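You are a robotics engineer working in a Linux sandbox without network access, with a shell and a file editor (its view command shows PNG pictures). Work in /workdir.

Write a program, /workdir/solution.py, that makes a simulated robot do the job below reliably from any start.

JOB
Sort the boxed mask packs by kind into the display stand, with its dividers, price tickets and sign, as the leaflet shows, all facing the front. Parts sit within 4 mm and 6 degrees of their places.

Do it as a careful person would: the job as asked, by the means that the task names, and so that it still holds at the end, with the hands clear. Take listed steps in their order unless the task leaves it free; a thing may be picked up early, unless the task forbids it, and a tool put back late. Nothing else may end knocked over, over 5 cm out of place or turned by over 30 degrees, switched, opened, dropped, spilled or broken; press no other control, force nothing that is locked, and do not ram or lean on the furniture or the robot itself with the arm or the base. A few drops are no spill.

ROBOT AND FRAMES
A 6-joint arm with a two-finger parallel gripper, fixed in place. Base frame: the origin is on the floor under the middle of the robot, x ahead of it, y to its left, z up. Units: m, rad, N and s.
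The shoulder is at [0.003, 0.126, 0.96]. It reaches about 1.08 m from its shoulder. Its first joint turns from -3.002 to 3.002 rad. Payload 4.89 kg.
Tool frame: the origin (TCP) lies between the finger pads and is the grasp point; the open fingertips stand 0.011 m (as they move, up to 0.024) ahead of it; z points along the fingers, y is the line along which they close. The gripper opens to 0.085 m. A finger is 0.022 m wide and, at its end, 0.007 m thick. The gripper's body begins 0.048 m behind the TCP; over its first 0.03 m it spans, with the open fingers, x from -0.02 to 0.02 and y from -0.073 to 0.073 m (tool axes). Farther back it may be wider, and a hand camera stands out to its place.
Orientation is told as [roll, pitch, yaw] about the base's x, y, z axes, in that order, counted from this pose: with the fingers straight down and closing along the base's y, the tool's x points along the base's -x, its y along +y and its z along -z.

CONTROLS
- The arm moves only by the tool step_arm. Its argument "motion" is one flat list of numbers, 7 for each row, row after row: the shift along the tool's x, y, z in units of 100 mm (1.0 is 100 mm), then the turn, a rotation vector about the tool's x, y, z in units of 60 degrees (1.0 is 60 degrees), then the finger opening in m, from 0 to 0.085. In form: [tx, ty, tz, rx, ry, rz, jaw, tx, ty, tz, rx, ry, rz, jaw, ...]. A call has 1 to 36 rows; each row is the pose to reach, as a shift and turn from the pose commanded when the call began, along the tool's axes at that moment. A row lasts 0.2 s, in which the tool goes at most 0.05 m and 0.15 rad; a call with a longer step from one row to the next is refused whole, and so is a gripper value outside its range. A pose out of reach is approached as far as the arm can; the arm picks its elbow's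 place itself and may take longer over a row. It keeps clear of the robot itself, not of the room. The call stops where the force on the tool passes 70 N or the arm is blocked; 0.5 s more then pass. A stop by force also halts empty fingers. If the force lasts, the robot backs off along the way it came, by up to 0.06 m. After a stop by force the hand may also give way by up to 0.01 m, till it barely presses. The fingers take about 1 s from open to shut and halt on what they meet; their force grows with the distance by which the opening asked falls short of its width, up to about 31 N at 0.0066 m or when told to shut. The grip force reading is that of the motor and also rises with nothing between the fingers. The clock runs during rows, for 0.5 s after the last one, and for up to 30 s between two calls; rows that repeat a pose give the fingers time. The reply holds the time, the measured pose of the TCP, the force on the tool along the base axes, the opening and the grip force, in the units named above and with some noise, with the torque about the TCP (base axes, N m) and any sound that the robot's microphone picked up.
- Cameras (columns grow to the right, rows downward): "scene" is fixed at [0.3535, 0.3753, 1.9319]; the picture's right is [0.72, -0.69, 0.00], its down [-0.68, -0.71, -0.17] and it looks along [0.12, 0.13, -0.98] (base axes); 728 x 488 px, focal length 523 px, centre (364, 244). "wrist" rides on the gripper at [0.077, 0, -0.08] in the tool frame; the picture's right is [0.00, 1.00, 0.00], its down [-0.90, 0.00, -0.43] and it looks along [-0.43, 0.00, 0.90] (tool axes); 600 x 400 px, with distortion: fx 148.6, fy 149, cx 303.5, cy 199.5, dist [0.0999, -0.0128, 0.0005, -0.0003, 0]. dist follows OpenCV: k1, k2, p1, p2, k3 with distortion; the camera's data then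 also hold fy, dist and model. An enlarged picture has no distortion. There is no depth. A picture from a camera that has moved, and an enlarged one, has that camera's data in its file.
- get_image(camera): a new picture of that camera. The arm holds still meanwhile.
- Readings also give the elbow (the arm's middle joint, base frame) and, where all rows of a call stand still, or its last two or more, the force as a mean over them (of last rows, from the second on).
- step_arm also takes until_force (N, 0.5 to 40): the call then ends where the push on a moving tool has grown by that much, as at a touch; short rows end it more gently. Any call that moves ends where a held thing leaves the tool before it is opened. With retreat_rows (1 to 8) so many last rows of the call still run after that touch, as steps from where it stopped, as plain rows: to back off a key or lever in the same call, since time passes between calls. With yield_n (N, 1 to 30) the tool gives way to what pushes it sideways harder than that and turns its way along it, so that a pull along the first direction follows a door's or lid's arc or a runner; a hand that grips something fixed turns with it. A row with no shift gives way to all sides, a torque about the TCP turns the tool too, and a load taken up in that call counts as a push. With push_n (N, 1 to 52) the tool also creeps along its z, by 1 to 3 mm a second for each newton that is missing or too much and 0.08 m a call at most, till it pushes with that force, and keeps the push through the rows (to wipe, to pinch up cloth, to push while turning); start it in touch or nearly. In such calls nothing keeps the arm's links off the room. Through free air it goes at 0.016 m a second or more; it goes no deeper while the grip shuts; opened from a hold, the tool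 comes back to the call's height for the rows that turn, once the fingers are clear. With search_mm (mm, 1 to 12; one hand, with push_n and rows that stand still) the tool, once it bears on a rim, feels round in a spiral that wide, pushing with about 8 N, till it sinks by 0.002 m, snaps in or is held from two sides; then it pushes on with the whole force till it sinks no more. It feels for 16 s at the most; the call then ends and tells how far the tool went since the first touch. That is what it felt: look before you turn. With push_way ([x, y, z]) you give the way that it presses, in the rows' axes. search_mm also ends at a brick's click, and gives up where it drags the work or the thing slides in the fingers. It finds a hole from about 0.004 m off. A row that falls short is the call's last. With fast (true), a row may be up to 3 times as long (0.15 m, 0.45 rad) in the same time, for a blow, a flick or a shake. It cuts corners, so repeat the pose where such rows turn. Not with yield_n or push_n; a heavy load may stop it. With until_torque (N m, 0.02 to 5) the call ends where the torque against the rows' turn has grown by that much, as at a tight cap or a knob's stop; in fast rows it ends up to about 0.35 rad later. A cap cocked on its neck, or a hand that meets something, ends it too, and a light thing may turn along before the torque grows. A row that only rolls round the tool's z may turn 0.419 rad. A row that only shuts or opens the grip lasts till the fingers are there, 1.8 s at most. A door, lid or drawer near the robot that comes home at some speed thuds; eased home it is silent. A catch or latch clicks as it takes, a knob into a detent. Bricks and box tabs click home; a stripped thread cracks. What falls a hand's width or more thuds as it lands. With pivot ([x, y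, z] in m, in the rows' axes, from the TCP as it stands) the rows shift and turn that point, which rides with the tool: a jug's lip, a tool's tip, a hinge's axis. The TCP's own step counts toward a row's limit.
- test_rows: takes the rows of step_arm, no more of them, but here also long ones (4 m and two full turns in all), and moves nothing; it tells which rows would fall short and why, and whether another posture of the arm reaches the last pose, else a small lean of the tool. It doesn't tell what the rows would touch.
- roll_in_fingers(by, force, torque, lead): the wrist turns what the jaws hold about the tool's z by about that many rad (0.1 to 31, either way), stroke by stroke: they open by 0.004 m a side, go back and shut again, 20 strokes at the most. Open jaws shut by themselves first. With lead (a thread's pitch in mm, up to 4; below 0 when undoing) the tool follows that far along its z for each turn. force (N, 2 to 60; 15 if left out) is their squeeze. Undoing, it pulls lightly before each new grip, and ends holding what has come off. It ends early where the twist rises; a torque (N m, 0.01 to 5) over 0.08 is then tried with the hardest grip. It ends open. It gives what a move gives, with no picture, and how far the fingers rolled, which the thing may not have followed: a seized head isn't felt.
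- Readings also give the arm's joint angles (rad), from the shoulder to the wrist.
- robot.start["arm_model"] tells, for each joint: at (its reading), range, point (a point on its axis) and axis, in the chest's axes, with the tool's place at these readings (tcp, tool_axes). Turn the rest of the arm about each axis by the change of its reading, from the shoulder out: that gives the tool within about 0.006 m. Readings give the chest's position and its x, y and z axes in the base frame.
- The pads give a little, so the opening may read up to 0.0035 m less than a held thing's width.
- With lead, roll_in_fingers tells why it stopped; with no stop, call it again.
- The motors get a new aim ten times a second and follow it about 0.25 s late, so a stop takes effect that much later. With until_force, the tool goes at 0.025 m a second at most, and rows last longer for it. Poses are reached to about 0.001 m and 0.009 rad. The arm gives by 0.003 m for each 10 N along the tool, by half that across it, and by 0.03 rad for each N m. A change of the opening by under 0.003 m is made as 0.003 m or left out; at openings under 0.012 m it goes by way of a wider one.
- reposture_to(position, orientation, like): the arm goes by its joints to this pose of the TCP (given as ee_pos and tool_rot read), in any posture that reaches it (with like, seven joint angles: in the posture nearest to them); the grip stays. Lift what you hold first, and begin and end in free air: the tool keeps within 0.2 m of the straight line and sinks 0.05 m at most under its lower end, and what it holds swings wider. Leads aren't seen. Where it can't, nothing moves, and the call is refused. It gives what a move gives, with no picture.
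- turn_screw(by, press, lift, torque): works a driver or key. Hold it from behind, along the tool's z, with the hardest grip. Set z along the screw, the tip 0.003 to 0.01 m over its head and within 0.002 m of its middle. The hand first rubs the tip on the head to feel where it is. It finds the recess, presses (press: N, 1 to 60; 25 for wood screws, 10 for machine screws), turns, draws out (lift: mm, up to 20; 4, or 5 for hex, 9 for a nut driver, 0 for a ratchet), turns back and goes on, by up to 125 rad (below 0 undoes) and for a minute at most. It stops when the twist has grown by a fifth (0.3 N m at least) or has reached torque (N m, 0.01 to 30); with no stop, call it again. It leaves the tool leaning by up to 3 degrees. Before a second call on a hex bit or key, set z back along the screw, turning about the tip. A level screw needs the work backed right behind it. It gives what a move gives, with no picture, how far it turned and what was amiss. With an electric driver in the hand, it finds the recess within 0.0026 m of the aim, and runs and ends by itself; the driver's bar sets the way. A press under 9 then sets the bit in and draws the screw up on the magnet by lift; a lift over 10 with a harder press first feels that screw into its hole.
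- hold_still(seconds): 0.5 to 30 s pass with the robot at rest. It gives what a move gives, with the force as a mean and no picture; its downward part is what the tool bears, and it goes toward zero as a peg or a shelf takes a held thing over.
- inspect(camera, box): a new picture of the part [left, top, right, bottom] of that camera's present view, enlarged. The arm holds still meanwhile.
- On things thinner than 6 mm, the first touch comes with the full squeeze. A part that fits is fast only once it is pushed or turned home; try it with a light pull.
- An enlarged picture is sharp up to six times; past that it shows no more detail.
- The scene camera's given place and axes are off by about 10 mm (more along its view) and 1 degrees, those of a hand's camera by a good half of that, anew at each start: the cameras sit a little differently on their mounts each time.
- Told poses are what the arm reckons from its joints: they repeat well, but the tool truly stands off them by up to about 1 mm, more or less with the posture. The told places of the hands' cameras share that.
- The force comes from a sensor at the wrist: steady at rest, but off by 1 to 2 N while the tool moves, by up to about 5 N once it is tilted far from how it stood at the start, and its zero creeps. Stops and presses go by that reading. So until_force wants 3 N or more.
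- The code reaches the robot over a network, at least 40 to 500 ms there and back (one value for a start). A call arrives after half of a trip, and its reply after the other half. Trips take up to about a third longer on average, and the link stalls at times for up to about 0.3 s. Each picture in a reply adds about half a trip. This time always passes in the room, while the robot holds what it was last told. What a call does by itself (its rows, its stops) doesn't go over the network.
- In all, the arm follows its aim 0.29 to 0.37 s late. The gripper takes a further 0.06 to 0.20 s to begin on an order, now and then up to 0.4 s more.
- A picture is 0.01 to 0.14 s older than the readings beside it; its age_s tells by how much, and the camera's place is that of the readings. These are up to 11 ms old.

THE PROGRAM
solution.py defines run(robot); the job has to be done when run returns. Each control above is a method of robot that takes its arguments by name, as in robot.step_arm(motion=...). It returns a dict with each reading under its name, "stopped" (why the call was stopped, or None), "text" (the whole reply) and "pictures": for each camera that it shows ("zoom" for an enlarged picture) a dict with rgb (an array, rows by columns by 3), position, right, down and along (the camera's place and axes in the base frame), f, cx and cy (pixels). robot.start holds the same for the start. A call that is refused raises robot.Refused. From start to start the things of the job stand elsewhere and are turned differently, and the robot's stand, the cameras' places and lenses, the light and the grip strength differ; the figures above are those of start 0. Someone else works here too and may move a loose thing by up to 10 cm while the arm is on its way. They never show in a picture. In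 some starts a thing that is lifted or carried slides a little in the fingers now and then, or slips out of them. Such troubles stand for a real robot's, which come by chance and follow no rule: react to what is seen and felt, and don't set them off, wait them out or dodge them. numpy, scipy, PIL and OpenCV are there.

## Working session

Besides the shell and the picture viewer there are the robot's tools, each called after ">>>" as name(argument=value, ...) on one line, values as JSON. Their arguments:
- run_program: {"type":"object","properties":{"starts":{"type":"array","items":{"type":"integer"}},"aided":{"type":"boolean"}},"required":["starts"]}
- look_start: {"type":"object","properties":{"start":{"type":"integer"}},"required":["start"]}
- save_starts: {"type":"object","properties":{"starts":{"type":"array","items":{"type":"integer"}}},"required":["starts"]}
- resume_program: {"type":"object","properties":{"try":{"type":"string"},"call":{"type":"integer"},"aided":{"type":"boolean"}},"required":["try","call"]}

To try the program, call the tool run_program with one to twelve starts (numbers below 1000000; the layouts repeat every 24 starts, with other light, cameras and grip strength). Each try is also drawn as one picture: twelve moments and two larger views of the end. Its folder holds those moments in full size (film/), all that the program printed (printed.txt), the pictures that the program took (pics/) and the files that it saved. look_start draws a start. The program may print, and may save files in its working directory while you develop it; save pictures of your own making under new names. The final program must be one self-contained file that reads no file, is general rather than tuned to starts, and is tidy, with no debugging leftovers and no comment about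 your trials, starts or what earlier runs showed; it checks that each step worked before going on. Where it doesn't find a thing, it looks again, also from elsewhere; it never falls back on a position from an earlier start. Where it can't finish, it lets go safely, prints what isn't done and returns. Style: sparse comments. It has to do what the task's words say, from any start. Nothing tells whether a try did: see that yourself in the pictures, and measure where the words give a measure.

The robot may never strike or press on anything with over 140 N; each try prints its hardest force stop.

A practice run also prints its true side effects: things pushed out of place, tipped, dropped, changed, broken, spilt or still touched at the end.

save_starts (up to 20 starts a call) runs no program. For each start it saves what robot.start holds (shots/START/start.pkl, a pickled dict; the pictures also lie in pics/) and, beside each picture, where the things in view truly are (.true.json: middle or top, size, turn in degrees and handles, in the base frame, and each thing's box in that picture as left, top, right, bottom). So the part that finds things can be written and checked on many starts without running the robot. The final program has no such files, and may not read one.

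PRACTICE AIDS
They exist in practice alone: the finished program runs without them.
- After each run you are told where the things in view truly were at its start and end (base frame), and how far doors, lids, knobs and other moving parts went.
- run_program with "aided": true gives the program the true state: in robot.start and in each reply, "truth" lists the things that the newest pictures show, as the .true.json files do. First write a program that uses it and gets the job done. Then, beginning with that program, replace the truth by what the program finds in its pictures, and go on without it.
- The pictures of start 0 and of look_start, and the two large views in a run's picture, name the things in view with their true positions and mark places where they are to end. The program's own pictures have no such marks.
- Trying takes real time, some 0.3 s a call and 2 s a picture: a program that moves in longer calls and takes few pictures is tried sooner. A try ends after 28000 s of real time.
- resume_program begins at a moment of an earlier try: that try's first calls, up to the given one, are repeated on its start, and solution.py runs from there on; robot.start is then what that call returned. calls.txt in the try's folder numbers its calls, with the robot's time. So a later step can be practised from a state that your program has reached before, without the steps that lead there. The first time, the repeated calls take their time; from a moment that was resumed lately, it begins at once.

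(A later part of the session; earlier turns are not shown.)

```bash
cd /workdir; ls runs/022_start46; grep -n "divider" runs/022_start46/dbg.txt | head -60 | cut -c1-200
```

```text
calls.txt
dbg.txt
film
film.png
log.pkl
pics
printed.txt
solution.py
31:=== divider divider stand [-102.    3.    8.] grasp [ 0.  0. -1.] -1.0
39:   [v17 align divider5 f=356] 0.95 d=-0.1 0.2 -0.5 0.0 -0.0 -0.2 TRUE-EST 0.8 -1.1 -0.2 0.1 tilt 0/0.2
40:   colour divider divider 0.6
43:=== divider divider stand [0. 3. 8.] grasp [ 0.  0. -1.] -1.0
51:   [v23 align divider7 f=354] 0.95 d=0.1 -0.1 0.4 -0.0 0.2 0.2 TRUE-EST 0.7 -0.4 -0.9 -0.2 tilt 0/0.4
52:   colour divider divider 0.58
55:=== divider divider stand [102.   3.   8.] grasp [ 0.  0. -1.] -1.0
59:a divider slipped out of the fingers
61:   [v27 align divider6 f=316] 0.88 d=0.6 -0.6 -0.4 -0.2 0.0 -0.0 TRUE-EST 1.4 0.3 -0.4 0.1 tilt 0/0.2
62:   colour divider divider 0.83
64:LOST lane divider stand frame [  -3. -198.   62.] from drop [-5. -0. 63.] yaw -85 tilt 0
65:=== divider divider stand [102.   3.   8.] grasp [ 0.  0. -1.] -1.0
79:a divider slipped out of the fingers
81:   [v36 align divider6 f=316] 0.22 d=-2.6 0.2 -4.8 -6.6 -0.3 1.0
82:   [v36 align divider6 f=316] 0.12 d=-3.4 1.0 3.3 0.6 0.5 -1.2
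83:   [v36 align divider6 f=316] 0.12 d=-2.9 0.6 2.3 -5.4 -0.4 0.9
84:   [v36 align divider6 f=316] 0.98 d=-2.6 2.4 -3.0 1.6 1.1 0.7 TRUE-EST -0.2 0.7 -1.4 -0.2 tilt 90/90.2
85:   colour divider divider 0.72
86:   [v36 align divider6 f=316] 0.98 d=0.0 -0.0 -0.0 -0.0 -0.0 0.0 TRUE-EST -0.2 0.6 -1.4 -0.1 tilt 90/90.2
87:   colour divider divider 0.72
88:   [v36 align divider6 f=316] 0.63 d=-1.6 5.6 -3.4 3.1 0.7 -14.2 TRUE-EST -12.6 3.2 -1.3 -1.8 tilt 90/90.9
89:   colour divider divider 0.74
90:   [v36 align divider6 f=316] 0.70 d=-0.9 1.1 0.1 -1.4 0.1 -2.8 TRUE-EST -11.9 0.2 -1.4 0.0 tilt 90/89.9
91:   colour divider divider 0.73
92:   [v36 align divider6 f=316] 0.73 d=-0.4 -15.3 -1.4 -12.2 -6.2 -13.2 TRUE-EST -3.6 0.2 -1.4 0.8 tilt 90/89.6
93:   colour divider divider 0.73
94:   [v36 align divider6 f=316] 0.68 d=-0.2 -0.8 -0.0 -0.8 0.0 -1.0 TRUE-EST -3.4 0.2 -1.4 1.8 tilt 90/89.1
95:   colour divider divider 0.73
96:   [v36 align divider6 f=316] 0.47 d=7.7 8.0 0.3 10.9 -3.5 -3.2 TRUE-EST -8.3 4.9 -21.1 -9.7 tilt 90/33.0
97:   [v36 align divider6 f=316] 0.46 d=-0.7 0.5 -0.2 0.3 0.9 -0.4 TRUE-EST -8.2 4.5 -21.0 -9.3 tilt 90/33.2
98:   [v36 align divider6 f=316] 0.50 d=-6.8 -5.7 3.7 -10.3 6.2 4.9 TRUE-EST 12.2 -5.3 -22.2 -169.5 tilt 90/33.1
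99:   [v36 align divider6 f=316] 0.50 d=-0.1 -0.2 -0.7 -0.4 0.3 -0.1 TRUE-EST 12.2 -5.4 -21.4 -169.5 tilt 90/33.5
100:   [v36 align divider6 f=316] 0.41 d=-5.9 10.0 -1.5 6.5 2.8 -8.3 TRUE-EST 17.4 -9.0 -3.7 174.1 tilt 90/89.7
101:   [v36 align divider6 f=316] 0.40 d=-0.6 -1.7 -0.8 -2.2 1.9 -1.2 TRUE-EST 16.3 -9.0 -2.7 171.5 tilt 90/92.5
102:   [v36 align divider6 f=316] 0.50 d=-3.4 -13.3 3.6 -11.6 1.4 -4.9 TRUE-EST 8.4 1.8 -23.0 -172.4 tilt 90/33.5
103:   [v36 align divider6 f=316] 0.51 d=1.0 -2.4 0.3 -1.2 -1.2 -1.1 TRUE-EST 7.9 3.7 -23.3 -171.0 tilt 90/34.8
104:   [v36 align divider6 f=316] 0.18 d=4.8 5.9 3.9 10.5 -7.2 -7.3 TRUE-EST 9.7 3.1 -23.8 -20.3 tilt 90/32.9
105:   [v36 align divider6 f=316] 0.20 d=1.0 0.2 -0.7 -0.1 -1.1 0.9 TRUE-EST 9.4 2.7 -23.3 -21.3 tilt 90/33.0
106:   [v36 align divider6 f=316] 0.30 d=3.5 5.8 -0.3 0.3 -2.8 -8.2 TRUE-EST 16.4 -27.5 -15.1 -177.6 tilt 90/87.2
107:   [v36 align divider6 f=316] 0.30 d=2.3 0.0 0.0 -1.6 -0.4 0.1 TRUE-EST 14.4 -28.7 -16.0 -179.2 tilt 90/87.0
108:   [v36 align divider6 f=316] 0.31 d=0.2 7.5 4.2 10.8 5.3 -10.4 TRUE-EST -10.4 8.9 -27.3 13.0 tilt 90/13.9
109:   [v36 align divider6 f=316] 0.28 d=-1.4 -1.1 -2.3 -0.4 1.5 0.3 TRUE-EST -9.7 9.9 -25.1 12.6 tilt 90/14.3
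110:   [v36 align divider6 f=316] 0.55 d=2.7 12.9 3.5 10.2 -1.0 0.6 TRUE-EST -7.6 3.8 13.7 -177.2 tilt 90/147.8
111:   [v36 align divider6 f=316] 0.54 d=0.4 0.4 0.5 0.1 -0.3 0.1 TRUE-EST -7.6 3.6 13.2 -177.1 tilt 90/147.6
112:   [v36 align divider6 f=316] 0.32 d=3.8 4.3 2.8 4.2 -0.3 5.4 TRUE-EST -17.2 -8.0 -8.1 177.2 tilt 90/88.5
113:   [v36 align divider6 f=316] 0.32 d=-0.0 -0.4 0.1 0.1 0.3 0.3 TRUE-EST -17.6 -7.4 -8.3 177.1 tilt 90/88.1
114:   [v36 align divider6 f=316] 0.29 d=-4.2 1.0 5.4 0.2 6.0 10.5 TRUE-EST 14.4 5.0 -20.4 2.8 tilt 90/95.4
115:   [v36 align divider6 f=316] 0.29 d=-0.4 0.8 0.6 0.1 0.7 0.8 TRUE-EST 14.4 4.1 -20.9 3.0 tilt 90/96.1
116:   [v36 align divider6 f=316] 0.29 d=-7.7 9.4 -2.1 4.0 5.4 8.3 TRUE-EST -15.6 -28.0 -3.0 177.5 tilt 90/84.4
117:   [v36 align divider6 f=316] 0.26 d=-0.7 1.3 -0.8 0.7 0.6 -0.7 TRUE-EST -15.1 -28.8 -2.0 176.9 tilt 90/83.8
118:   [v36 align divider6 f=316] 0.38 d=-7.8 -4.6 -2.6 -10.3 3.0 -4.4 TRUE-EST 10.6 0.6 -13.3 171.8 tilt 90/32.3
119:   [v36 align divider6 f=316] 0.38 d=0.3 0.1 -0.6 -0.0 -1.0 -0.0 TRUE-EST 11.0 0.5 -12.9 171.8 tilt 90/32.4
121:LOST lane divider stand frame [  30. -124.   36.] from drop [-52. -76.  36.] yaw -88 tilt 90
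122:there is no way to take hold of a divider
698:Not in its place: divider 
```

```bash
cd /workdir; n=$(grep -n "=== sign" runs/022_start46/dbg.txt | head -1 | cut -d: -f1); tail -n +$n runs/022_start46/dbg.txt | cut -c1-200 | head -70
```

```text
=== sign sign stand [  0.  83. 180.] grasp [-0.3   0.   -0.96] -1.0
   [v171 align rack2 f=224] 0.84 d=-0.1 0.2 0.9 -0.1 0.1 0.0
grip 0.0041 [0.  0.  0.6]
gauge [ 6.2 11.9] 2.2  TRUE-EST 0.8 -0.7 -0.3 -0.2 tilt 9/9.2
   [v175 align stand1 f=236] 0.90 d=0.7 1.5 0.4 0.4 0.0 -0.1 TRUE-EST 0.6 1.2 -0.4 -0.2 tilt 0/0.4
   HELD t=1155.2 w=0.0041 z=0.217  TRUE-EST 6.0 -0.4 13.0 -1.7 tilt 16/10.7
   HELD t=1159.0 w=0.0041 z=0.181  TRUE-EST 6.5 0.0 13.0 -2.3 tilt 15/8.6
   mouth True -10 [0.2 0.2 0. ]
seated [-0.8  0.   0.1  0.2  0.1  0.1]  TRUE-EST 6.5 0.0 13.0 -2.3 tilt 15/8.6
   HELD t=1160.3 w=0.016 z=0.181  TRUE-EST -27.5 0.7 -8.6 -8.3 tilt 58/8.7
   [v176 align stand1 f=201] 0.83 d=-0.1 -0.5 -0.1 0.2 -0.1 0.2 TRUE-EST 0.9 1.4 0.1 -0.3 tilt 0/0.2
   [v176 align sign24 f=201] 0.02 d=-0.9 3.5 1.7 -0.1 -0.1 0.2
a sign is not where it was put
   [v179 align stand1 f=312] 0.80 d=0.2 -0.2 -0.0 0.2 0.1 -0.1 TRUE-EST 0.5 1.4 0.0 -0.2 tilt 0/0.2
   [v179 align sign24 f=312] 0.32 d=-6.0 -1.9 -2.0 6.0 -2.6 -0.0
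   [v179 align sign24 f=312] 0.30 d=-2.0 -1.9 6.9 2.6 -2.8 0.4
   [v179 align sign24 f=312] 0.28 d=-3.8 -1.8 -6.5 4.1 -4.1 -0.1
   [v179 align stand1 f=312] 0.76 d=-0.0 -0.1 0.0 0.1 0.1 -0.0 TRUE-EST 0.5 1.3 -0.0 -0.2 tilt 0/0.1
   [v179 align sign24 f=312] 0.34 d=-0.4 -3.2 -0.3 5.5 1.8 -0.2
   [v179 align sign24 f=312] 0.20 d=-4.3 -0.4 1.3 6.0 -4.2 -0.1
   [v179 align sign24 f=312] 0.26 d=-3.7 -0.9 -7.7 5.1 -4.9 -0.1
   [v179 align sign24 f=312] 0.49 d=-0.4 -2.0 0.8 -5.2 -0.9 -9.7 TRUE-EST 56.7 46.0 274.7 7.5 tilt 176/89.3
   [v179 align sign24 f=312] 0.46 d=-0.1 -0.8 -1.0 -1.2 1.2 1.4 TRUE-EST 51.1 38.5 277.8 6.3 tilt 176/90.7
   [v179 align sign24 f=312] 0.50 d=2.4 3.3 -0.0 8.3 -0.3 -8.6 TRUE-EST -54.4 -29.0 278.5 -175.6 tilt 176/90.6
   [v179 align sign24 f=312] 0.53 d=0.4 -0.7 0.1 -0.7 0.1 0.2 TRUE-EST -55.3 -31.9 277.9 -174.9 tilt 176/90.4
   [v179 align sign24 f=312] 0.02 d=-1.9 -8.4 -8.6 -5.2 1.7 0.1 TRUE-EST -270.1 -23.9 38.2 -2.1 tilt 176/176.4
   [v179 align sign24 f=312] 0.04 d=1.7 -0.2 -1.9 -0.1 -1.1 0.1 TRUE-EST -270.3 -23.5 45.2 -2.1 tilt 176/176.7
   [v179 align sign24 f=312] 0.23 d=3.9 7.7 -6.1 5.2 -6.1 0.1 TRUE-EST 291.4 23.4 7.2 178.0 tilt 176/173.1
   [v179 align sign24 f=312] 0.17 d=-3.3 0.3 -2.1 0.0 1.7 -0.1 TRUE-EST 293.0 23.7 17.8 177.9 tilt 176/174.5
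   [v179 align sign24 f=312] 0.09 d=-0.7 13.3 0.1 11.6 0.5 1.6 TRUE-EST -122.1 -1.7 -193.1 1.0 tilt 176/89.7
   [v179 align sign24 f=312] 0.03 d=1.2 1.2 0.4 1.7 -1.1 -0.0 TRUE-EST -126.1 -7.3 -191.0 -0.7 tilt 176/90.8
   [v179 align sign24 f=312] 0.20 d=8.6 1.0 -1.5 2.0 -8.9 -7.1 TRUE-EST -210.3 242.6 12.4 91.6 tilt 176/82.3
   [v179 align sign24 f=312] 0.16 d=0.7 0.4 0.4 -0.8 -0.1 0.1 TRUE-EST -210.5 241.7 15.9 90.3 tilt 176/82.9
   [v179 align sign24 f=312] 0.26 d=1.4 3.6 2.5 4.7 -8.4 6.6 TRUE-EST 94.2 286.6 -88.7 67.9 tilt 176/95.6
   [v179 align sign24 f=312] 0.29 d=-2.7 0.6 0.2 0.5 1.8 -2.1 TRUE-EST 87.6 289.0 -88.5 67.1 tilt 176/93.8
   [v179 align sign24 f=312] 0.13 d=3.5 -8.8 3.0 -10.7 -1.5 -0.8 TRUE-EST 175.5 245.3 69.8 101.8 tilt 176/98.2
   [v179 align sign24 f=312] 0.13 d=2.0 0.8 1.3 1.2 -1.4 0.2 TRUE-EST 177.0 246.0 59.2 100.3 tilt 176/98.5
   [v179 align sign24 f=312] 0.18 d=-3.4 -7.2 1.0 -10.9 7.8 0.1 TRUE-EST 171.0 -256.4 -37.1 -78.0 tilt 176/76.9
   [v179 align sign24 f=312] 0.13 d=0.1 2.8 -0.1 2.6 0.1 -2.7 TRUE-EST 183.0 -250.2 -25.2 -80.3 tilt 176/78.6
   [v179 align sign24 f=312] 0.23 d=-10.3 -6.4 1.9 -10.9 8.3 -4.3 TRUE-EST 7.3 171.0 249.6 31.5 tilt 176/99.0
   [v179 align sign24 f=312] 0.24 d=-0.6 0.9 -1.6 2.5 -0.0 -2.0 TRUE-EST 1.7 183.1 243.4 33.7 tilt 176/98.7
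   [v179 align sign24 f=312] 0.28 d=0.6 -11.3 2.2 -10.8 -4.4 -7.3 TRUE-EST -103.7 253.5 124.2 56.8 tilt 176/94.6
   [v179 align sign24 f=312] 0.32 d=0.8 -3.3 0.5 -2.4 -0.8 -0.9 TRUE-EST -106.2 247.7 136.0 52.9 tilt 176/96.0
   [v179 align sign24 f=312] 0.20 d=-1.4 5.3 1.1 6.7 7.1 -7.8 TRUE-EST 18.6 28.4 281.8 4.0 tilt 176/96.8
   [v179 align sign24 f=312] 0.31 d=0.7 -0.1 -2.2 0.1 -1.7 -0.5 TRUE-EST 27.6 29.4 283.3 4.0 tilt 176/95.1
   [v179 align sign24 f=312] 0.26 d=5.0 -7.0 -1.8 -9.3 -10.3 1.2 TRUE-EST 40.3 -281.8 -147.2 -67.2 tilt 176/96.1
   [v179 align sign24 f=312] 0.33 d=-1.1 0.6 -0.6 1.0 1.5 1.7 TRUE-EST 35.7 -285.3 -140.6 -68.1 tilt 176/95.1
   [v179 align sign24 f=312] 0.14 d=3.1 14.0 6.5 12.5 -4.9 6.0 TRUE-EST -207.2 -228.8 95.6 -74.2 tilt 176/95.4
   [v179 align sign24 f=312] 0.18 d=-2.8 1.5 0.6 1.0 -0.0 0.2 TRUE-EST -205.2 -227.1 99.1 -72.7 tilt 176/96.1
   [v179 align sign24 f=312] 0.30 d=5.0 -1.1 -2.2 0.9 -8.1 10.1 TRUE-EST 20.3 0.4 -282.0 177.9 tilt 176/81.9
   [v179 align sign24 f=312] 0.29 d=0.8 1.3 0.1 0.3 0.0 -0.5 TRUE-EST 19.5 -2.1 -282.1 178.3 tilt 176/82.0
   found 0.39 stand [ 29. 271. 206.   6.   2.  -5.] 
LOST mask sign stand frame [-212.   85.   50.] from drop [-210.    0.   50.] yaw 178 tilt 176
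a sign is not to be seen
   [v182 align stand1 f=298] 0.89 d=-0.2 -0.1 -0.2 0.2 0.1 0.1 TRUE-EST 0.7 1.6 0.2 -0.2 tilt 0/0.2
   [v182 align sign24 f=298] 0.30 d=-1.9 -3.1 6.1 5.2 -0.9 -0.6
   [v182 align sign24 f=298] 0.25 d=1.2 -0.1 5.0 6.1 -1.2 -0.0
   [v182 align sign24 f=298] 0.22 d=0.8 -0.4 -8.3 5.7 -0.9 0.0
   [v182 align stand1 f=298] 0.87 d=0.0 -0.1 -0.3 0.1 0.1 0.0 TRUE-EST 0.7 1.6 0.3 -0.3 tilt 0/0.2
   [v182 align sign24 f=298] 0.29 d=-1.9 -3.1 6.0 5.2 -0.9 -0.6
   [v182 align sign24 f=298] 0.25 d=1.3 0.0 5.0 6.1 -1.3 -0.0
   [v182 align sign24 f=298] 0.23 d=-2.1 -0.5 -8.4 5.6 0.1 -0.1
   [v182 align sign24 f=298] 0.47 d=6.7 7.7 3.7 8.9 -5.1 -0.5 TRUE-EST 24.1 51.5 -307.6 171.8 tilt 176/84.5
   [v182 align sign24 f=298] 0.43 d=1.3 -0.5 2.0 -0.2 -1.0 -0.0 TRUE-EST 18.0 52.8 -309.8 171.6 tilt 176/83.5
   [v182 align sign24 f=298] 0.19 d=2.9 8.7 5.3 4.9 1.4 -0.0 TRUE-EST 235.0 -24.0 1.3 -2.1 tilt 176/3.2
   [v182 align sign24 f=298] 0.09 d=-0.1 -0.0 1.3 -0.0 1.0 0.0 TRUE-EST 234.4 -24.1 4.2 -2.1 tilt 176/3.7
   [v182 align sign24 f=298] 0.33 d=1.1 0.2 -4.3 -0.8 -6.0 5.7 TRUE-EST -18.1 77.0 255.8 164.0 tilt 176/96.0
   [v182 align sign24 f=298] 0.40 d=1.0 -0.8 -1.6 -0.7 -1.3 0.6 TRUE-EST -11.6 74.1 258.8 164.8 tilt 176/97.4
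   [v182 align sign24 f=298] 0.41 d=3.7 -0.8 -2.1 0.5 -1.9 3.4 TRUE-EST 56.8 -77.9 247.5 -16.8 tilt 176/88.2
   [v182 align sign24 f=298] 0.45 d=1.4 1.1 -0.6 1.1 -1.5 -0.5 TRUE-EST 63.8 -73.0 247.9 -15.7 tilt 176/86.7
```

```bash
cd /workdir; sed -n 55,80p runs/022_start46/dbg.txt | cut -c1-220; cat dev/ov.py; cat dev/t_gauge.py; cat dev/gdata.py
```

```text
=== divider divider stand [102.   3.   8.] grasp [ 0.  0. -1.] -1.0
   [v24 align rack2 f=225] 0.97 d=-0.2 0.2 0.7 0.1 0.1 -0.0
grip 0.0027 [-0.2 -0.1  0.6]
   <call 66 t=144.9 F=[-0.2, 0.1, 0.2] stopped in row 5: the held thing left the tool; the commanded pose is now the measured one
a divider slipped out of the fingers
   [v27 align rack2 f=316] 0.92 d=0.5 -0.3 0.3 -0.0 0.0 0.0
   [v27 align divider6 f=316] 0.88 d=0.6 -0.6 -0.4 -0.2 0.0 -0.0 TRUE-EST 1.4 0.3 -0.4 0.1 tilt 0/0.2
   colour divider divider 0.83
   found 0.93 rack [ 1. -0. 63. -0.  0. -0.]  TRUE-EST 1.4 0.3 -0.4 0.1 tilt 0/0.2
LOST lane divider stand frame [  -3. -198.   62.] from drop [-5. -0. 63.] yaw -85 tilt 0
=== divider divider stand [102.   3.   8.] grasp [ 0.  0. -1.] -1.0
   [v28 align rack2 f=225] 0.98 d=-0.2 0.4 0.6 0.1 0.2 0.0
grip 0.0027 [0.  0.3 0.3]
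   HELD t=184.5 w=0.0027 z=0.210  TRUE-EST 0.1 -1.1 -2.1 -0.0 tilt 3/0.6
   HELD t=186.1 w=0.0027 z=0.211  TRUE-EST 0.4 -1.2 -2.1 0.5 tilt 3/0.0
   HELD t=187.5 w=0.0027 z=0.210  TRUE-EST 0.2 -1.7 -2.4 -0.0 tilt 3/0.0
gauge [-0.5  2. ] 2.8  TRUE-EST 0.3 -1.4 -2.3 -0.0 tilt 3/0.0
   [v32 align stand1 f=372] 0.98 d=-0.2 -0.1 0.1 -0.2 0.0 0.0 TRUE-EST 0.6 1.1 -0.1 -0.1 tilt 0/0.2
   mouth True -11 [ 0.  -0.2  0.2]
   <call 89 t=197.3 F=[-0.3, -0.8, 0.2] stopped in row 15: the force on the tool changed by as much as was asked; the commanded pose now lies on the row's line, as far along as the tool got
   HELD t=197.3 w=0.0027 z=0.037  TRUE-EST 0.7 -1.0 -3.9 0.1 tilt 3/0.3
seated [ 1.6 -0.3 29.3 -0.3 -0.4 -0.2]  TRUE-EST 0.7 -1.0 -3.9 0.1 tilt 3/0.3
   HELD t=200.4 w=0.0027 z=0.212  TRUE-EST 1.0 -0.3 -4.4 -0.4 tilt 4/0.7
   <call 92 t=201.8 F=[-0.2, 0.3, 0.2] heard: thud | stopped in row 3: the held thing left the tool; the commanded pose is now the measured one
a divider slipped out of the fingers
   [v36 align stand1 f=316] 0.90 d=-0.1 0.5 -0.1 -0.1 -0.1 -0.1 TRUE-EST 1.0 0.9 0.1 -0.0 tilt 0/0.1
# ov.py RUNDIR out cols scale view... : overlays of the state after the last fit of each view (vNb = before fits)
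import sys,pickle,os
exec(''.join(open(f'/workdir/dev/{p}.py').read() for p in ('p1_geo','p2_see','p3_arm')))
SH=dict(STAND=STAND,RACK=RACK,TRAY=TRAY,PACK=PACK,DIVIDER=DIVIDER,TICKET=TICKET,SIGN=SIGN,PALM=PALM)
def records(run):
    import glob
    f=open(glob.glob(f'/workdir/runs/{run}*/log.pkl')[0] if '/' not in run else run+'/log.pkl','rb')
    while True:
        try: yield pickle.load(f)
        except EOFError: return
def restore(snap):
    th=[Thing(n,SH[s] if s in SH else finger_shape(s),p,None,l) for n,s,p,_,l in snap]
    for t,r in zip(th,snap): t.parent=None if r[3] is None else th[r[3]]
    return th
def mkview(rec,snap=None):
    pic=dict(rec[2]); pic['rgb']=cv2.imdecode(np.frombuffer(rec[3],np.uint8),1)
    th=restore(snap or rec[5]); return View(pic,th,rec[4]),th
def overlay(view,things,sc=1,g=0.7):
    im=cv2.resize((255*(view.rgb[:,:,::-1]/255.)**g).astype(np.uint8),None,fx=sc,fy=sc,interpolation=cv2.INTER_CUBIC if sc>=1 else cv2.INTER_AREA)
    for t in things:
        P,N=edge_probes(view,[t],np.eye(4))
        if len(P):
            for u in view.project(P): cv2.circle(im,tuple((((u+.5)*sc-.5)*16).astype(int)),8,(0,0,255) if t.paint is None else (0,255,0) if t.parent is None else (255,255,0),-1,cv2.LINE_AA,4)
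    return im
def sheet(out,ims,cols):
    H=max(i.shape[0] for i in ims); W=max(i.shape[1] for i in ims)
    ims=[np.pad(i,((0,H-i.shape[0]),(0,W-i.shape[1]),(0,0))) for i in ims]
    while len(ims)%cols: ims.append(ims[0]*0)
    cv2.imwrite(out,np.vstack([np.hstack(ims[i:i+cols]) for i in range(0,len(ims),cols)]))
if __name__=='__main__':
    run,out,cols,sc=sys.argv[1],sys.argv[2],int(sys.argv[3]),float(sys.argv[4]); V={}; A={}
    for r in records(run):
        if r[0]=='view': V[r[1]]=r
        elif r[0]!='call': A[r[1]]=r[-1]
    ims=[]
    for a in sys.argv[5:]:
        n=int(a.rstrip('br')); v,th=mkview(V[n],None if a.endswith('b') else A.get(n))
        im=overlay(v,[] if a.endswith('r') else th,sc); cv2.putText(im,a,(3,16),0,0.6,(0,0,255),2); ims.append(im)
    sheet(out,ims,cols)
import sys,glob; sys.path.insert(0,'/workdir/dev')
from ov import *
def cases(runs):
    for run in runs:
        for d,n,recs,truth in pickle.load(open(f'/workdir/tmp/gauge_{run}.pkl','rb')):
            vs=[mkview(r) for r in recs]; th=vs[-1][1]; p=[t for t in th if t.parent is th[0]][0]; views=[v for v,_ in vs]
            for v in views: v.T=views[-1].T
            yield d,n,views,p,truth
def true_off(p,truth):
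    c=apply(p.T,p.shape.middle); x=min(truth or [dict(centre=c+1,tilt=0)],key=lambda x:norm(c-x['centre']))
    e=(x['centre']-c)@p.T[:3,:3]/MM
    return (e,x['tilt']) if norm(e)<35 else None
if __name__=='__main__':
    S=[];ims=[];errs=[];k=0;odd=[]
    for d,n,views,p,truth in cases(sys.argv[1].split(',')):
        if p.shape is TICKET: continue
        t0=true_off(p,truth); tl=np.arccos(min(1,p.T[2,2]))/DEG; down,turn,score=gauge_slide(views,p); k+=1
        p.local=pose((0,0,down))@turned_about(p.local,(0,0,.008),(0,turn,0)); t=true_off(p,truth)
        line=f'{d[4:]} v{n} {p.paint} down {down*1000:.1f} turn {turn/DEG:.1f} s {score:.2f}'
        if t: errs.append([*t[0],t[1]-np.arccos(min(1,p.T[2,2]))/DEG]); line+=f' err {np.round(errs[-1],1)}'
        S.append((p.paint,round(down*1000,1),round(turn/DEG,1),round(score,1))); bad=(t and (abs(t[0][0])>2.6 or abs(t[0][2])>4.5 or abs(errs[-1][3])>2.5)) or score<0.9 or abs(turn)>8*DEG
        if bad or f'{d[9:]}:{n}' in sys.argv[2:]:
            print(line); im=overlay(views[0],[p],0.6)[:,110:250]; im2=overlay(views[2],[p],0.6)[:,110:250]; im=np.hstack([im,im2]); cv2.putText(im,f'{d[9:]}:{n}',(3,16),0,0.5,(0,0,255),2); ims.append(im)
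    print(k,len(errs),np.round(np.mean(errs,0),1),np.round(np.std(errs,0),1))
    if ims: sheet('/workdir/tmp/a.png',ims[:16],4)
    e=np.array(errs); ok=np.abs(e[:,3])<6; print(ok.sum(),np.round(e[ok].mean(0),1),np.round(e[ok].std(0),1),np.round(np.abs(e[ok]).max(0),1))
    for kind in ('divider','cloth','kids','pale','pink','sign'): print(kind,' '.join(f'{d:g}/{t:g}/{s:g}' for k,d,t,s in S if k==kind))
# collects gauge cases: gdata.py RUNS -> tmp/gauge_RUN.pkl
import sys,glob,re; sys.path.insert(0,'/workdir/dev')
from ov import *
for run in sys.argv[1:]:
    out=[]
    for d in sorted(glob.glob(f'/workdir/runs/{run}_*')):
        V={}; T={}; truth=None
        for r in records(d):
            if r[0]=='view': V[r[1]]=r; T[r[1]]=truth
            elif r[0]=='call': truth=r[4].get('truth')
        ns=[n for n in V if any(s[3]==0 for s in V[n][5])]
        for n in ns:
            if n+1 in ns and n+2 in ns and len({(round(V[m][2]['f']),round(V[m][2]['cx']),round(V[m][2]['cy'])) for m in (n,n+1,n+2)})<=2 and abs(V[n][2]['f']-V[n+2][2]['f'])<8 and abs(V[n][2]['f']-V[n+1][2]['f'])<8:
                if out and out[-1][0]==d[14:] and n-out[-1][1]<3: continue
                out.append((d[14:],n,[V[n],V[n+1],V[n+2]],T[n+2]))
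    if run=='019': out=[o for o in out if not (o[0].endswith('19') and 40<o[1]<530)]
    pickle.dump(out,open(f'/workdir/tmp/gauge_{run}.pkl','wb')); print(run,len(out))
```

```bash
cd /workdir; cat dev/p2_see.py
```

```text
# Seeing

# Log colour against the table's: brightness, red over green, blue over green.
PAINTS = {
    "table": (0, 0, 0), "stand": (-0.85, -0.11, 0.19), "rack": (-0.35, -0.02, 0.03),
    "wood": (-0.55, 0.27, -0.3), "divider": (-0.4, 0.08, -0.7), "sign": (-0.45, -0.3, 0.35),
    "cloth": (-0.88, 0.01, 0.03), "kids": (-0.35, -0.62, -0.18), "pale": (0.15, 0, 0.04),
    "pink": (-0.05, 0.55, 0.35),
}


def log_colour(rgb):
    r, g, b = np.moveaxis(np.log(np.asarray(rgb, np.float32) + 8), -1, 0)
    return np.stack([(r + g + b) / 3, r - g, b - g], -1)


def camera_pose(picture):
    axes = np.stack([picture["right"], picture["down"], picture["along"]], 1)
    return pose(picture["position"], Rotation.from_matrix(axes).as_rotvec())


class View:
    """An undistorted picture, with the things that may hide something in it."""

    def __init__(self, picture, things, mount=np.eye(4)):
        self.rgb, self.things = picture["rgb"], things
        self.f, self.centre = picture["f"], np.array([picture["cx"], picture["cy"]]) - 0.5
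        self.size = np.array(self.rgb.shape[1::-1])
        self.told = camera_pose(picture)
        self.T = self.told @ mount
        self.smooth = cv2.GaussianBlur(np.sqrt(self.rgb.astype(np.float32) + 4), (0, 0), 0.7)

    def project(self, points, T=np.eye(4)):
        p = apply(inv(self.T) @ T, points)
        return self.f * p[..., :2] / np.maximum(p[..., 2:], 1e-3) + self.centre

    def unhidden(self, points, things=None):
        free = np.ones(len(points), bool)
        for thing in self.things if things is None else things:
            back = inv(thing.T)
            free[free] = ~thing.shape.hides(apply(back, self.T[:3, 3]), apply(back, points[free]))
        return free

    def shows(self, points, things=None):
        uv = self.project(points)
        seen = ((uv > 5) & (uv < self.size - 6)).all(1)
        seen[seen] = self.unhidden(points[seen], things)
        return seen

    def sample(self, image, uv):
        flat = uv.reshape(len(uv), -1, 2).astype(np.float32)
        values = cv2.remap(image, flat, None, cv2.INTER_LINEAR, borderMode=cv2.BORDER_REPLICATE)
        return values.reshape(uv.shape[:-1] + image.shape[2:])

    def blind(self):
        """The picture's border and what the gripper and its load cover."""
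        mask = np.pad(np.zeros(self.size[::-1] - 2, np.uint8), 1, constant_values=1)
        for thing in self.things:
            for face in thing.shape.faces if (thing.parent or thing).name == "hand" else ():
                cv2.fillConvexPoly(mask, np.clip(self.project(face, thing.T), -5000, 5000).astype(np.int32), 1)
        return mask > 0

    def colours(self):
        colours = log_colour(cv2.GaussianBlur(self.rgb, (0, 0), 1))
        colours[self.blind] = np.median(colours[~self.blind], 0)
        return colours

    def edge_peaks(self, uv, normals, reach):
        """Offsets along the normals, and the strength of the edge that lies at each."""
        offsets = np.arange(-np.ceil(reach) - 1, np.ceil(reach) + 1.1, 0.5)
        across = offsets[:, None, None] * normals[:, None, None]
        along = np.arange(-3, 4, 1.5)[:, None] * (normals[:, ::-1] * (1, -1))[:, None, None]
        strip = self.sample(self.smooth, uv[:, None, None] + across + along).mean(2)
        slope = norm(strip[:, 2:] - strip[:, :-2], axis=2)
        a, b, c = slope[:, :-2], slope[:, 1:-1], slope[:, 2:]
        peak = (b >= a) & (b > c) & (b > 0.2)
        exact = offsets[2:-2] + np.where(peak, 0.25 * (a - c) / np.minimum(a - 2 * b + c, -1e-6), 0)
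        return exact, np.where(peak, b / (b + 0.5), 0)

    def nearest_edges(self, uv, normals, reach):
        offsets, strength = self.edge_peaks(uv, normals, reach)
        merit = strength * np.exp(-2 * (offsets / reach) ** 2)
        rows, best = np.arange(len(uv)), merit.argmax(1)
        return offsets[rows, best], strength[rows, best]


def likeness(colours, others, spread):
    off = (colours - np.float32(others)) / np.float32(spread)
    return 1 / (1 + np.einsum("...i,...i", off, off))


def paint_cost(colours, paint):
    """How unlike the paint the colours are, from 0 to 1."""
    spread = 0.113 + 0.424 * norm(PAINTS[paint][1:])
    return 1 - likeness(colours, PAINTS[paint], (0.354 if paint == "table" else 0.495, spread, spread))


def paint_patches(view, group, count):
    """Points that show on the table beside a holder, on it and on its parts, in its frame."""
    rng, holder = np.random.default_rng(0), group[0]
    low, high = holder.shape.corners.min(0), holder.shape.corners.max(0)
    rim = np.c_[rng.uniform(low[:2] - 0.02, high[:2] + 0.02, (1500, 2)), np.zeros(1500)]
    rim = rim[((rim < low - 0.004) | (rim > high + 0.004))[:, :2].any(1)]
    patches = [("table", apply(holder.T, rim))]
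    for thing in group:
        points = apply(thing.T, thing.shape.face_points)
        patches.append((thing.paint, points[points[:, 2] > TABLE + MM]))
    patches = [(paint, points[view.unhidden(points, group)]) for paint, points in patches]
    total = sum(len(points) ** 0.7 for _, points in patches)
    return [(paint, apply(inv(holder.T), rng.permutation(points)[:1 + int(count * len(points) ** 0.7 / total)]))
            for paint, points in patches if len(points)]


def colour_misfit(view, patches, places, yaw):
    total = 0
    for paint, points in patches:
        uv = view.project(places[:, None] + apply(spot(yaw=yaw), points))
        u, v = np.moveaxis(np.clip(uv + 0.5, 0, view.size - 1).astype(int), -1, 0)
        colours, blind = view.colours[v, u], view.blind[v, u]
        if paint == "table":
            table = np.median(colours, 1, keepdims=True)
        off_table = paint_cost(colours - table, "table")
        costs = [off_table if paint == "table" else (paint_cost(colours - table, option) + 1 - off_table) / 2
                 for option in (KINDS if paint == "any" else [paint])]
        total += np.min([np.where(blind, 0.5, cost).sum(1) for cost in costs], 0)
    return total / sum(len(points) for _, points in patches)


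def sweep_colours(view, group, radius, swing):
    """Shifts and turns a holder to where the picture's colours suit it best; gives the misfit."""
    holder = group[0]
    for step, turn, count in ((0.012, 6 * DEG, 160), (0.005, 2 * DEG, 500), (0.0015, 0.7 * DEG, 800)):
        patches = paint_patches(view, group, count)
        steps = np.arange(-round(radius / step), round(radius / step) + 1) * step
        places = holder.T[:3, 3] + [(x, y, 0) for x in steps for y in steps if np.hypot(x, y) < radius + step]
        found = []
        for yaw in yaw_of(holder.T) + np.arange(-round(swing / turn), round(swing / turn) + 1) * turn:
            misfit = colour_misfit(view, patches, places, yaw)
            found.append((misfit.min(), yaw, *places[misfit.argmin()]))
        misfit, yaw, *place = min(found)
        holder.T = pose(place, (0, 0, yaw))
        radius, swing = 4 * step, 2 * turn
    return misfit


def wood_spots(view, centre):
    """The two places on the table round which most wood shows."""
    steps = np.arange(-0.7, 0.7, 0.004)
    grid = np.stack(np.meshgrid(centre[0] + steps, centre[1] + steps, [TABLE + 0.03]), -1)[:, :, 0]
    colours = view.sample(view.colours, view.project(grid))
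    colours -= np.median(colours[100:-100, 100:-100], (0, 1))
    wood = (np.abs(colours[..., 1] - 0.3) < 0.11) & (np.abs(colours[..., 2] + 0.33) < 0.14)
    density = cv2.GaussianBlur(wood.astype(np.float32), (0, 0), 16)
    for _ in range(2):
        best = grid.reshape(-1, 3)[density.argmax()]
        density[norm(grid - best, axis=2) < 0.25] = 0
        yield best - (0, 0, 0.03)


def edge_probes(view, group, frame):
    """The group's edge points that show, in the given frame, and their normals in the picture."""
    points = np.concatenate([apply(t.T, t.shape.edge_points[0]) for t in group])
    directions = np.concatenate([t.shape.edge_points[1] @ t.T[:3, :3].T for t in group])
    seen = view.shows(points)
    points, directions = points[seen], directions[seen]
    run = view.project(points + MM * directions) - view.project(points)
    length = norm(run, axis=1)
    keep = length > 0.2 * np.median(length) if len(length) else []
    return apply(inv(frame), points[keep]), (run[:, ::-1] * (1, -1) / length[:, None])[keep]


def edge_rates(view, frame, points, normals):
    """Pixels across each edge for a unit of each of the frame's six motions."""
    uv = view.project(points, frame)
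    moved = [view.project(points, frame @ pose(d[:3], d[3:])) for d in 1e-5 * np.eye(6)]
    return uv, np.stack([((m - uv) * normals).sum(1) * 1e5 for m in moved], 1)


def best_step(probes, frame, sweep):
    """The motion on a grid that lays the most probes on edges."""
    chosen = []
    for view, points, normals in probes:
        uv, rates = edge_rates(view, frame, points, normals)
        share = (rates ** 2 / (rates ** 2).sum(0).clip(1e-9))[:, sweep > 0].sum(1) + 1e-9
        rows = np.random.default_rng(0).choice(len(uv), 300 // len(probes), p=share / share.sum())
        chosen.append((view, uv[rows], normals[rows], rates[rows]))
    rates = np.concatenate([rates for *_, rates in chosen])
    counts = np.ceil(sweep * np.percentile(np.abs(rates), 90, axis=0) / 1.5)
    coarse = max(1, (np.prod(2 * counts + 1) / 1e5) ** (1 / (sweep > 0).sum()))
    counts = np.ceil(counts / coarse).astype(int)
    grid = np.array(list(itertools.product(*[np.arange(-n, n + 1) * s / max(n, 1) for n, s in zip(counts, sweep)])))
    reach = min(np.ceil((np.abs(rates) @ sweep).max()) + 2, 120)
    response = np.concatenate([view.edge_peaks(uv, normals, reach)[1] for view, uv, normals, _ in chosen])
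    response = gaussian_filter1d(response, 2.2 * coarse, axis=1)
    middle, rows = response.shape[1] // 2, np.arange(len(rates))
    score = np.concatenate([
        response[rows, np.clip(2 * part @ rates.T + middle + 0.5, 0, 2 * middle).astype(int)].sum(1)
        for part in np.array_split(grid, len(grid) // 5000 + 1)])
    return grid[(score * (1 - 0.02 * ((grid / sweep.clip(1e-9)) ** 2).sum(1))).argmax()]


def align(views, group, sweep, slack, pivot=np.eye(4)):
    """Moves group[0] so that the group's edges lie on the pictures'; gives the share that do.

    sweep (how far to search) and slack (how far to trust the old pose) are in mm and degrees,
    along and about the axes of the pivot, a frame given in the thing's own.
    """
    units = np.repeat((MM, DEG), 3)
    sweep, slack = units * sweep, units * slack
    thing, start, free = group[0], group[0].T @ pivot, slack > 0

    def showing():
        probes = [(view, *edge_probes(view, group, thing.T @ pivot)) for view in views]
        return [probe for probe in probes if len(probe[1]) >= 12]

    if not (probes := showing()):
        return 0.0
    step = best_step(probes, start, sweep)
    thing.T = start @ pose(step[:3], step[3:]) @ inv(pivot)
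    if not (probes := showing()):
        return 0.0
    for reach in (4, 3, 2.5, 2, 2):
        found = []
        for view, points, normals in probes:
            uv, rates = edge_rates(view, thing.T @ pivot, points, normals)
            found.append((rates, *view.nearest_edges(uv, normals, reach)))
        rates, offsets, strength = map(np.concatenate, zip(*found))
        weighted = rates[:, free].T * strength / (1 + (3 * offsets / reach) ** 2)
        prior = slack[free] ** -2
        step[free] += np.linalg.solve(weighted @ rates[:, free] + np.diag(prior),
                                      weighted @ offsets - prior * step[free])
        thing.T = start @ pose(step[:3], step[3:]) @ inv(pivot)
    weights = rates[:, sweep > 0] ** 2
    return float((((strength > 0) & (np.abs(offsets) < 1.5)) @ weights / weights.sum(0).clip(1e-9)).min())


def near_corners(part):
    """The upper and lower corner of a held part's narrow side on the camera's side."""
    corners = part.shape.corners
    end = corners[np.sign(part.local[0, 0]) * corners[:, 0] > corners[:, 0].max() - MM] * (1, 0, 1)
    return end[[end[:, 2].argmax(), end[:, 2].argmin()]]


def slid(down, turn):
    """The motion, in the tool's frame, of a part that slides along the fingers and turns about the pads."""
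    return pose((0, 0, down)) @ turned_about(np.eye(4), (0, 0, 0.008), (0, turn, 0))


def gauge_slide(views, part):
    """How far a held part has slid and turned, from where its near corners show against several backgrounds.

    Going outward from the fingers, the part is plain but for the crease at its upper corner, and ends in an edge.
    """
    hand, pixel = part.parent.T, 1 / views[0].f
    eye, corners = apply(inv(hand), views[0].T[:3, 3]), apply(part.local, near_corners(part))
    downs, turns = np.arange(-8, 25, 0.5) * MM, np.arange(-45, 45, 0.1) * DEG
    rays = np.array([apply(slid(0, turn), corners) for turn in turns]) - eye
    creases, feet = np.moveaxis(np.arctan2(rays[..., 0], rays[..., 2] + downs[:, None, None]), -1, 0)
    ends, apart = np.maximum(creases, feet), feet - creases > 8 * pixel
    top, foot = np.arctan2((corners - eye)[:, 0], (corners - eye)[:, 2])
    angles = np.arange(top - 0.1, max(top, foot) + 0.35, pixel)
    share = np.clip((angles - top) / max(foot - top, 0.05), 0, 1)
    depth = 1 / np.interp(share, (0, 1), 1 / (corners[:, 2] - eye[2]))
    middle = np.stack([eye[0] + depth * np.tan(angles), np.interp(depth + eye[2], *corners.T[:0:-1]), eye[2] + depth], 1)
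    across = np.linspace(-0.4, 0.4, 21)[:, None] * (0, part.shape.corners[:, 1].max(), 0)
    scores = []
    for veer in np.linspace(-1.5, 1.5, 7):
        line = middle + (0.3 + 0.7 * share[:, None]) * (0, veer * MM, 0)
        strips = np.array([view.sample(view.rgb.astype(np.float32), view.project(line[:, None] + across, hand)).mean(1)
                           for view in views])
        slopes = gaussian_filter1d(strips, 1.5, axis=1, order=1)
        slopes = norm(slopes - median_filter(slopes, (1, 21, 1)), axis=2)
        strength = slopes ** 2 / (slopes ** 2 + max(4 * np.median(slopes), 2) ** 2)
        peaks = np.where(slopes == maximum_filter1d(slopes, 7, axis=1), strength, 0)
        edge = 2.5 * gaussian_filter1d(peaks.mean(0) + peaks.max(0), 2)
        changing = np.ptp(np.log(strips.mean(2) + 8), axis=0)
        clutter = np.cumsum(np.clip(peaks.max(0) - 0.3, 0, 1) + 0.1 * np.clip(changing - 0.3, 0, 0.5))
        before, after, inside = [np.interp(at, angles, clutter) for at in (creases - 5 * pixel, creases + 5 * pixel, ends - 5 * pixel)]
        scores.append(2 * np.interp(ends, angles, edge, 0, 0) - inside + apart * (np.interp(creases, angles, edge, 0, 0) + after - before))
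    rarity = np.log1p((downs[:, None] / np.where(downs > 0, 0.004, 0.002)[:, None]) ** 2) + np.log1p((turns / (2 * DEG)) ** 2)
    score = np.max(scores, 0) - 0.12 * rarity
    down, turn = np.unravel_index(score.argmax(), score.shape)
    return slid(downs[down], turns[turn]), score.max()


def print_slide(first, view, held):
    """How a ticket has moved in the fingers since the first view, from its print; and how well the prints agree."""
    side = np.sign(apply(inv(held), CAMERA[:3, 3])[1])
    grid = np.stack(np.meshgrid(np.arange(-21, 22, 1.0), [side * 1.4], np.arange(13, 40, 1.5)), -1)[0]
    points = apply(held, grid * MM)

    def prints(view, motions):
        grey = cv2.GaussianBlur(np.log(view.rgb.mean(2, dtype=np.float32) + 8), (0, 0), 2.5)
        uv = view.project(np.array([apply(motion, points) for motion in motions]), view.told @ inv(CAMERA))
        patches = view.sample(grey, uv)
        patches = (patches - patches.mean(1, keepdims=True)).reshape(len(uv), -1)
        return patches / np.hypot(norm(patches, axis=1, keepdims=True), 1)

    pattern, best = prints(first, [np.eye(4)])[0], np.array([0, 0.008, 0])
    for steps, counts in (((1.5, 1, 2), (2, 14, 15)), ((0.5, 0.5, 0.6), (4, 6, 6)), ((0.2, 0.2, 0.2), (3, 4, 4))):
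        tries = best + np.multiply(steps, (MM, MM, DEG)) * list(itertools.product(*[range(-n, n + 1) for n in counts]))
        agreement = prints(view, [pose((x, 0, 0)) @ slid(down, turn) for x, down, turn in tries]) @ pattern
        best = tries[(agreement - 0.005 * (tries[:, 0] / MM) ** 2).argmax()]
    return pose((best[0], 0, 0)) @ slid(*best[1:]), agreement.max()


def sighting(view, group):
    """Where the edges of a holder, already aligned, lie in a picture."""
    points, normals = edge_probes(view, group, group[0].T)
    uv = view.project(points, group[0].T)
    offsets, strength = view.nearest_edges(uv, normals, 2)
    found = strength > 0.3
    return view, group[0], points[found], normals[found], (uv + offsets[:, None] * normals)[found]


def calibrate(sightings):
    """The camera's error on its mount that, with the holders on the table, explains the sightings."""
    holders = list(dict.fromkeys(holder for _, holder, *_ in sightings))
    starts = [holder.T for holder in holders]

    def errors(q):
        for holder, start, (x, y, yaw) in zip(holders, starts, q[6:].reshape(-1, 3)):
            holder.T = start @ pose((x, y, 0), (0, 0, yaw))
        out = []
        for view, holder, points, normals, uv in sightings:
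            view.T = view.told @ pose(q[:3], q[3:6])
            out.append(((view.project(points, holder.T) - uv) * normals).sum(1))
        return out

    q = least_squares(lambda q: np.concatenate([*errors(q), q[:6] / 0.004]), np.zeros(6 + 3 * len(holders)),
                      loss="soft_l1", f_scale=0.7, x_scale=MM).x
    return pose(q[:3], q[3:6]), [np.median(np.abs(error)) for error in errors(q)]


def face_patch(view, part, xs, ys, zs):
    """Colours on a grid of a part's points, given in mm; NaN where they are hidden."""
    grid = np.stack(np.meshgrid(xs, ys, zs), -1).reshape(-1, 3)
    points = apply(part.T, grid * MM)
    colours = view.sample(view.rgb.astype(np.float32), view.project(points))
    colours[~view.shows(points)] = np.nan
    return colours.reshape(len(ys), len(xs), len(zs), 3)


def base_colour(view, part):
    """The colour of a pack's top, or of a thin part's upper face."""
    x, y, top = part.shape.corners.max(0) / MM
    xs, ys, zs = np.linspace(-0.8 * x, 0.8 * x, 30), np.linspace(-5, 5, 5), [top]
    if part.shape is not PACK:
        ys = [y * np.sign(apply(inv(part.T), view.T[:3, 3])[1])]
        zs = (70 if part.shape is DIVIDER else top) - np.arange(2, 30)
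    colours = face_patch(view, part, xs, ys, zs).reshape(-1, 3)
    colours = colours[~np.isnan(colours[:, 0])]
    return log_colour(np.median(colours, 0) if len(colours) else (0, 0, 0))


def title_contrast(view, pack):
    """How much busier the side that faces the camera is at the title's height than in the blank above it."""
    side = np.sign(apply(inv(pack.T), view.T[:3, 3])[1])
    busy = []
    for top in (130, 120):
        face = face_patch(view, pack, np.arange(-37, 37, 0.5), [side * 8.8], top - np.arange(0, 7.5, 0.5))[0]
        rows = face.reshape(len(face), 3, 5, 3).mean(2)
        detail = gaussian_filter1d(rows, 2, axis=0) - gaussian_filter1d(rows, 10, axis=0)
        busy.append(np.sqrt(np.mean(detail ** 2, (0, 2))))
    return np.nan_to_num(busy[1] / (busy[0].mean() + 0.2)).max()


def name_kinds(parts):
    """Deals the parts out evenly among the kinds, by their colours."""
    share, left = len(parts) // len(KINDS), list(parts)
    for kind, measure in (("kids", (0, -1, 0)), ("pink", (0, 1, 1)), ("cloth", (-1, 0, 0)), ("pale", (1, 0, 0))):
        left.sort(key=lambda part: part.colour @ measure)
        for _ in range(share):
            left.pop().paint = kind


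def print_bands(view, ticket):
    """How busy the side of a ticket that faces the camera is at its foot, its middle and its head."""
    side = np.sign(apply(inv(ticket.T), view.T[:3, 3])[1])
    face = np.log(face_patch(view, ticket, np.arange(-19, 19, 0.5), [side * 1.4], np.arange(44))[0].mean(2) + 8)
    busy = np.std(gaussian_filter1d(face, 1.5, axis=0) - gaussian_filter1d(face, 14, axis=0), axis=0)
    return side, np.array([busy[5:9].mean(), busy[19:26].mean(), busy[35:39].mean()])


def read_ticket(views, ticket):
    """Turns a tumbled ticket's pose to agree with its print, a price with a title above it; tells whether it had to."""
    before = ticket.local
    readings = [print_bands(view, ticket) for view in views]
    readings = [reading for reading in readings if np.isfinite(reading[1][1])]
    if not readings:
        return False
    side, (foot, middle, head) = min(readings, key=lambda reading: np.isnan(reading[1]).sum())
    dbg("   print", side, np.round([foot, middle, head], 3))
    if (middle > 0.06) != (side < 0):
        ticket.local = ticket.local @ spot(yaw=np.pi)
    foot, head = np.nan_to_num([foot, head], nan=0.25 * middle)
    if middle > 0.06 and foot > head:
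        ticket.local = turned_about(ticket.local, apply(ticket.local, TICKET.middle), np.pi * ticket.local[:3, 1])
    return ticket.local is not before


class Ground:
    """Heights of the things' tops round a place on the table."""

    def __init__(self, things, place):
        self.origin, heights = place[:2] - 0.5, np.full((500, 500), TABLE, np.float32)
        faces = [apply(thing.T, face) for thing in things for face in thing.shape.faces]
        for face in sorted(faces, key=lambda face: face[:, 2].max()):
            cv2.fillConvexPoly(heights, self.cells(face).astype(np.int32), face[:, 2].max())
        self.heights = cv2.erode(heights, np.ones((3, 3)))

    def cells(self, points):
        return ((points[..., :2] - self.origin) / 0.002 + 0.5).astype(int)

    def rise(self, points):
        """How far each set of points has to be raised to rest on the ground."""
        cells = self.cells(points)
        return (self.heights[cells[..., 1], cells[..., 0]] - points[..., 2]).max(-1)


def lying_turns(shape):
    """The ways in which a flat part may lie or lean; steeply it leans on one of its edges."""
    even = len(shape.corners) == 8
    for slope, ways, spins in ((0, 1, 24), (14, 8, 24), (30, 8, 24), (48, 24, 4), (68, 24, 4), (88, 24, 4)):
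        for way, spin, side in itertools.product(range(ways), range(spins // (1 + even)), (1,) if even else (1, -1)):
            turn = Rotation.from_euler("zxz", (360 * spin / spins, slope, 360 * way / ways), degrees=True)
            yield pose(turn=turn.as_rotvec()) @ pose(turn=(side * 90 * DEG, 0, 0)) @ pose(-shape.middle)


def lying_poses(views, part, ground, frame, radius):
    """Resting poses round the frame's origin in which the part's colour fills its outline, the likeliest first."""
    shape = part.shape
    step = np.ptp(shape.corners, axis=0)[::2].min() / 9
    steps = np.arange(-radius, radius, step)
    places = apply(frame, [(x, y, 0) for x in steps for y in steps if np.hypot(x, y) < radius])
    points, directions = shape.edge_points
    rim = np.flatnonzero((points[:, 1] > 0) & (np.abs(directions[:, 1]) < 0.5))
    rim = rim[::len(rim) // 20]
    inward = np.cross(directions[rim], (0, 0.8 * step, 0))
    inward *= np.sign((inward * (shape.middle - points[rim])).sum(1, keepdims=True))
    body = np.r_[shape.corners, shape.points[::len(shape.points) // 50]]
    found = []
    for turn in lying_turns(shape):
        turn = pose(turn=(0, 0, yaw_of(frame))) @ turn
        places[:, 2] += ground.rise(places[:, None] + apply(turn, body))
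        face = points[rim] * (1, np.sign(turn[2, 1]), 1)
        probes = places[:, None, None] + apply(turn, [face + inward, face - inward])
        score = 0
        for view in views:
            inside, outside = np.moveaxis(view.sample(view.colours, view.project(probes)), 1, 0)
            mean = inside.mean(1, keepdims=True)
            edge = 1 - likeness(inside, outside, (0.1, 0.06, 0.06))
            score += (edge * likeness(inside, mean, (0.25, 0.15, 0.15))).mean(1) * likeness(mean, part.colour, (1.2, 0.4, 0.4))[:, 0]
        found.append((score.max(), pose(places[score.argmax()]) @ turn))
    return [T for _, T in sorted(found, key=lambda entry: -entry[0])]
```

```bash
cd /workdir; python dev/ov.py 022_start46 tmp/a.png 3 0.8 172r 173r 174r 172b 173b 174b
```

```text
(no output)
```

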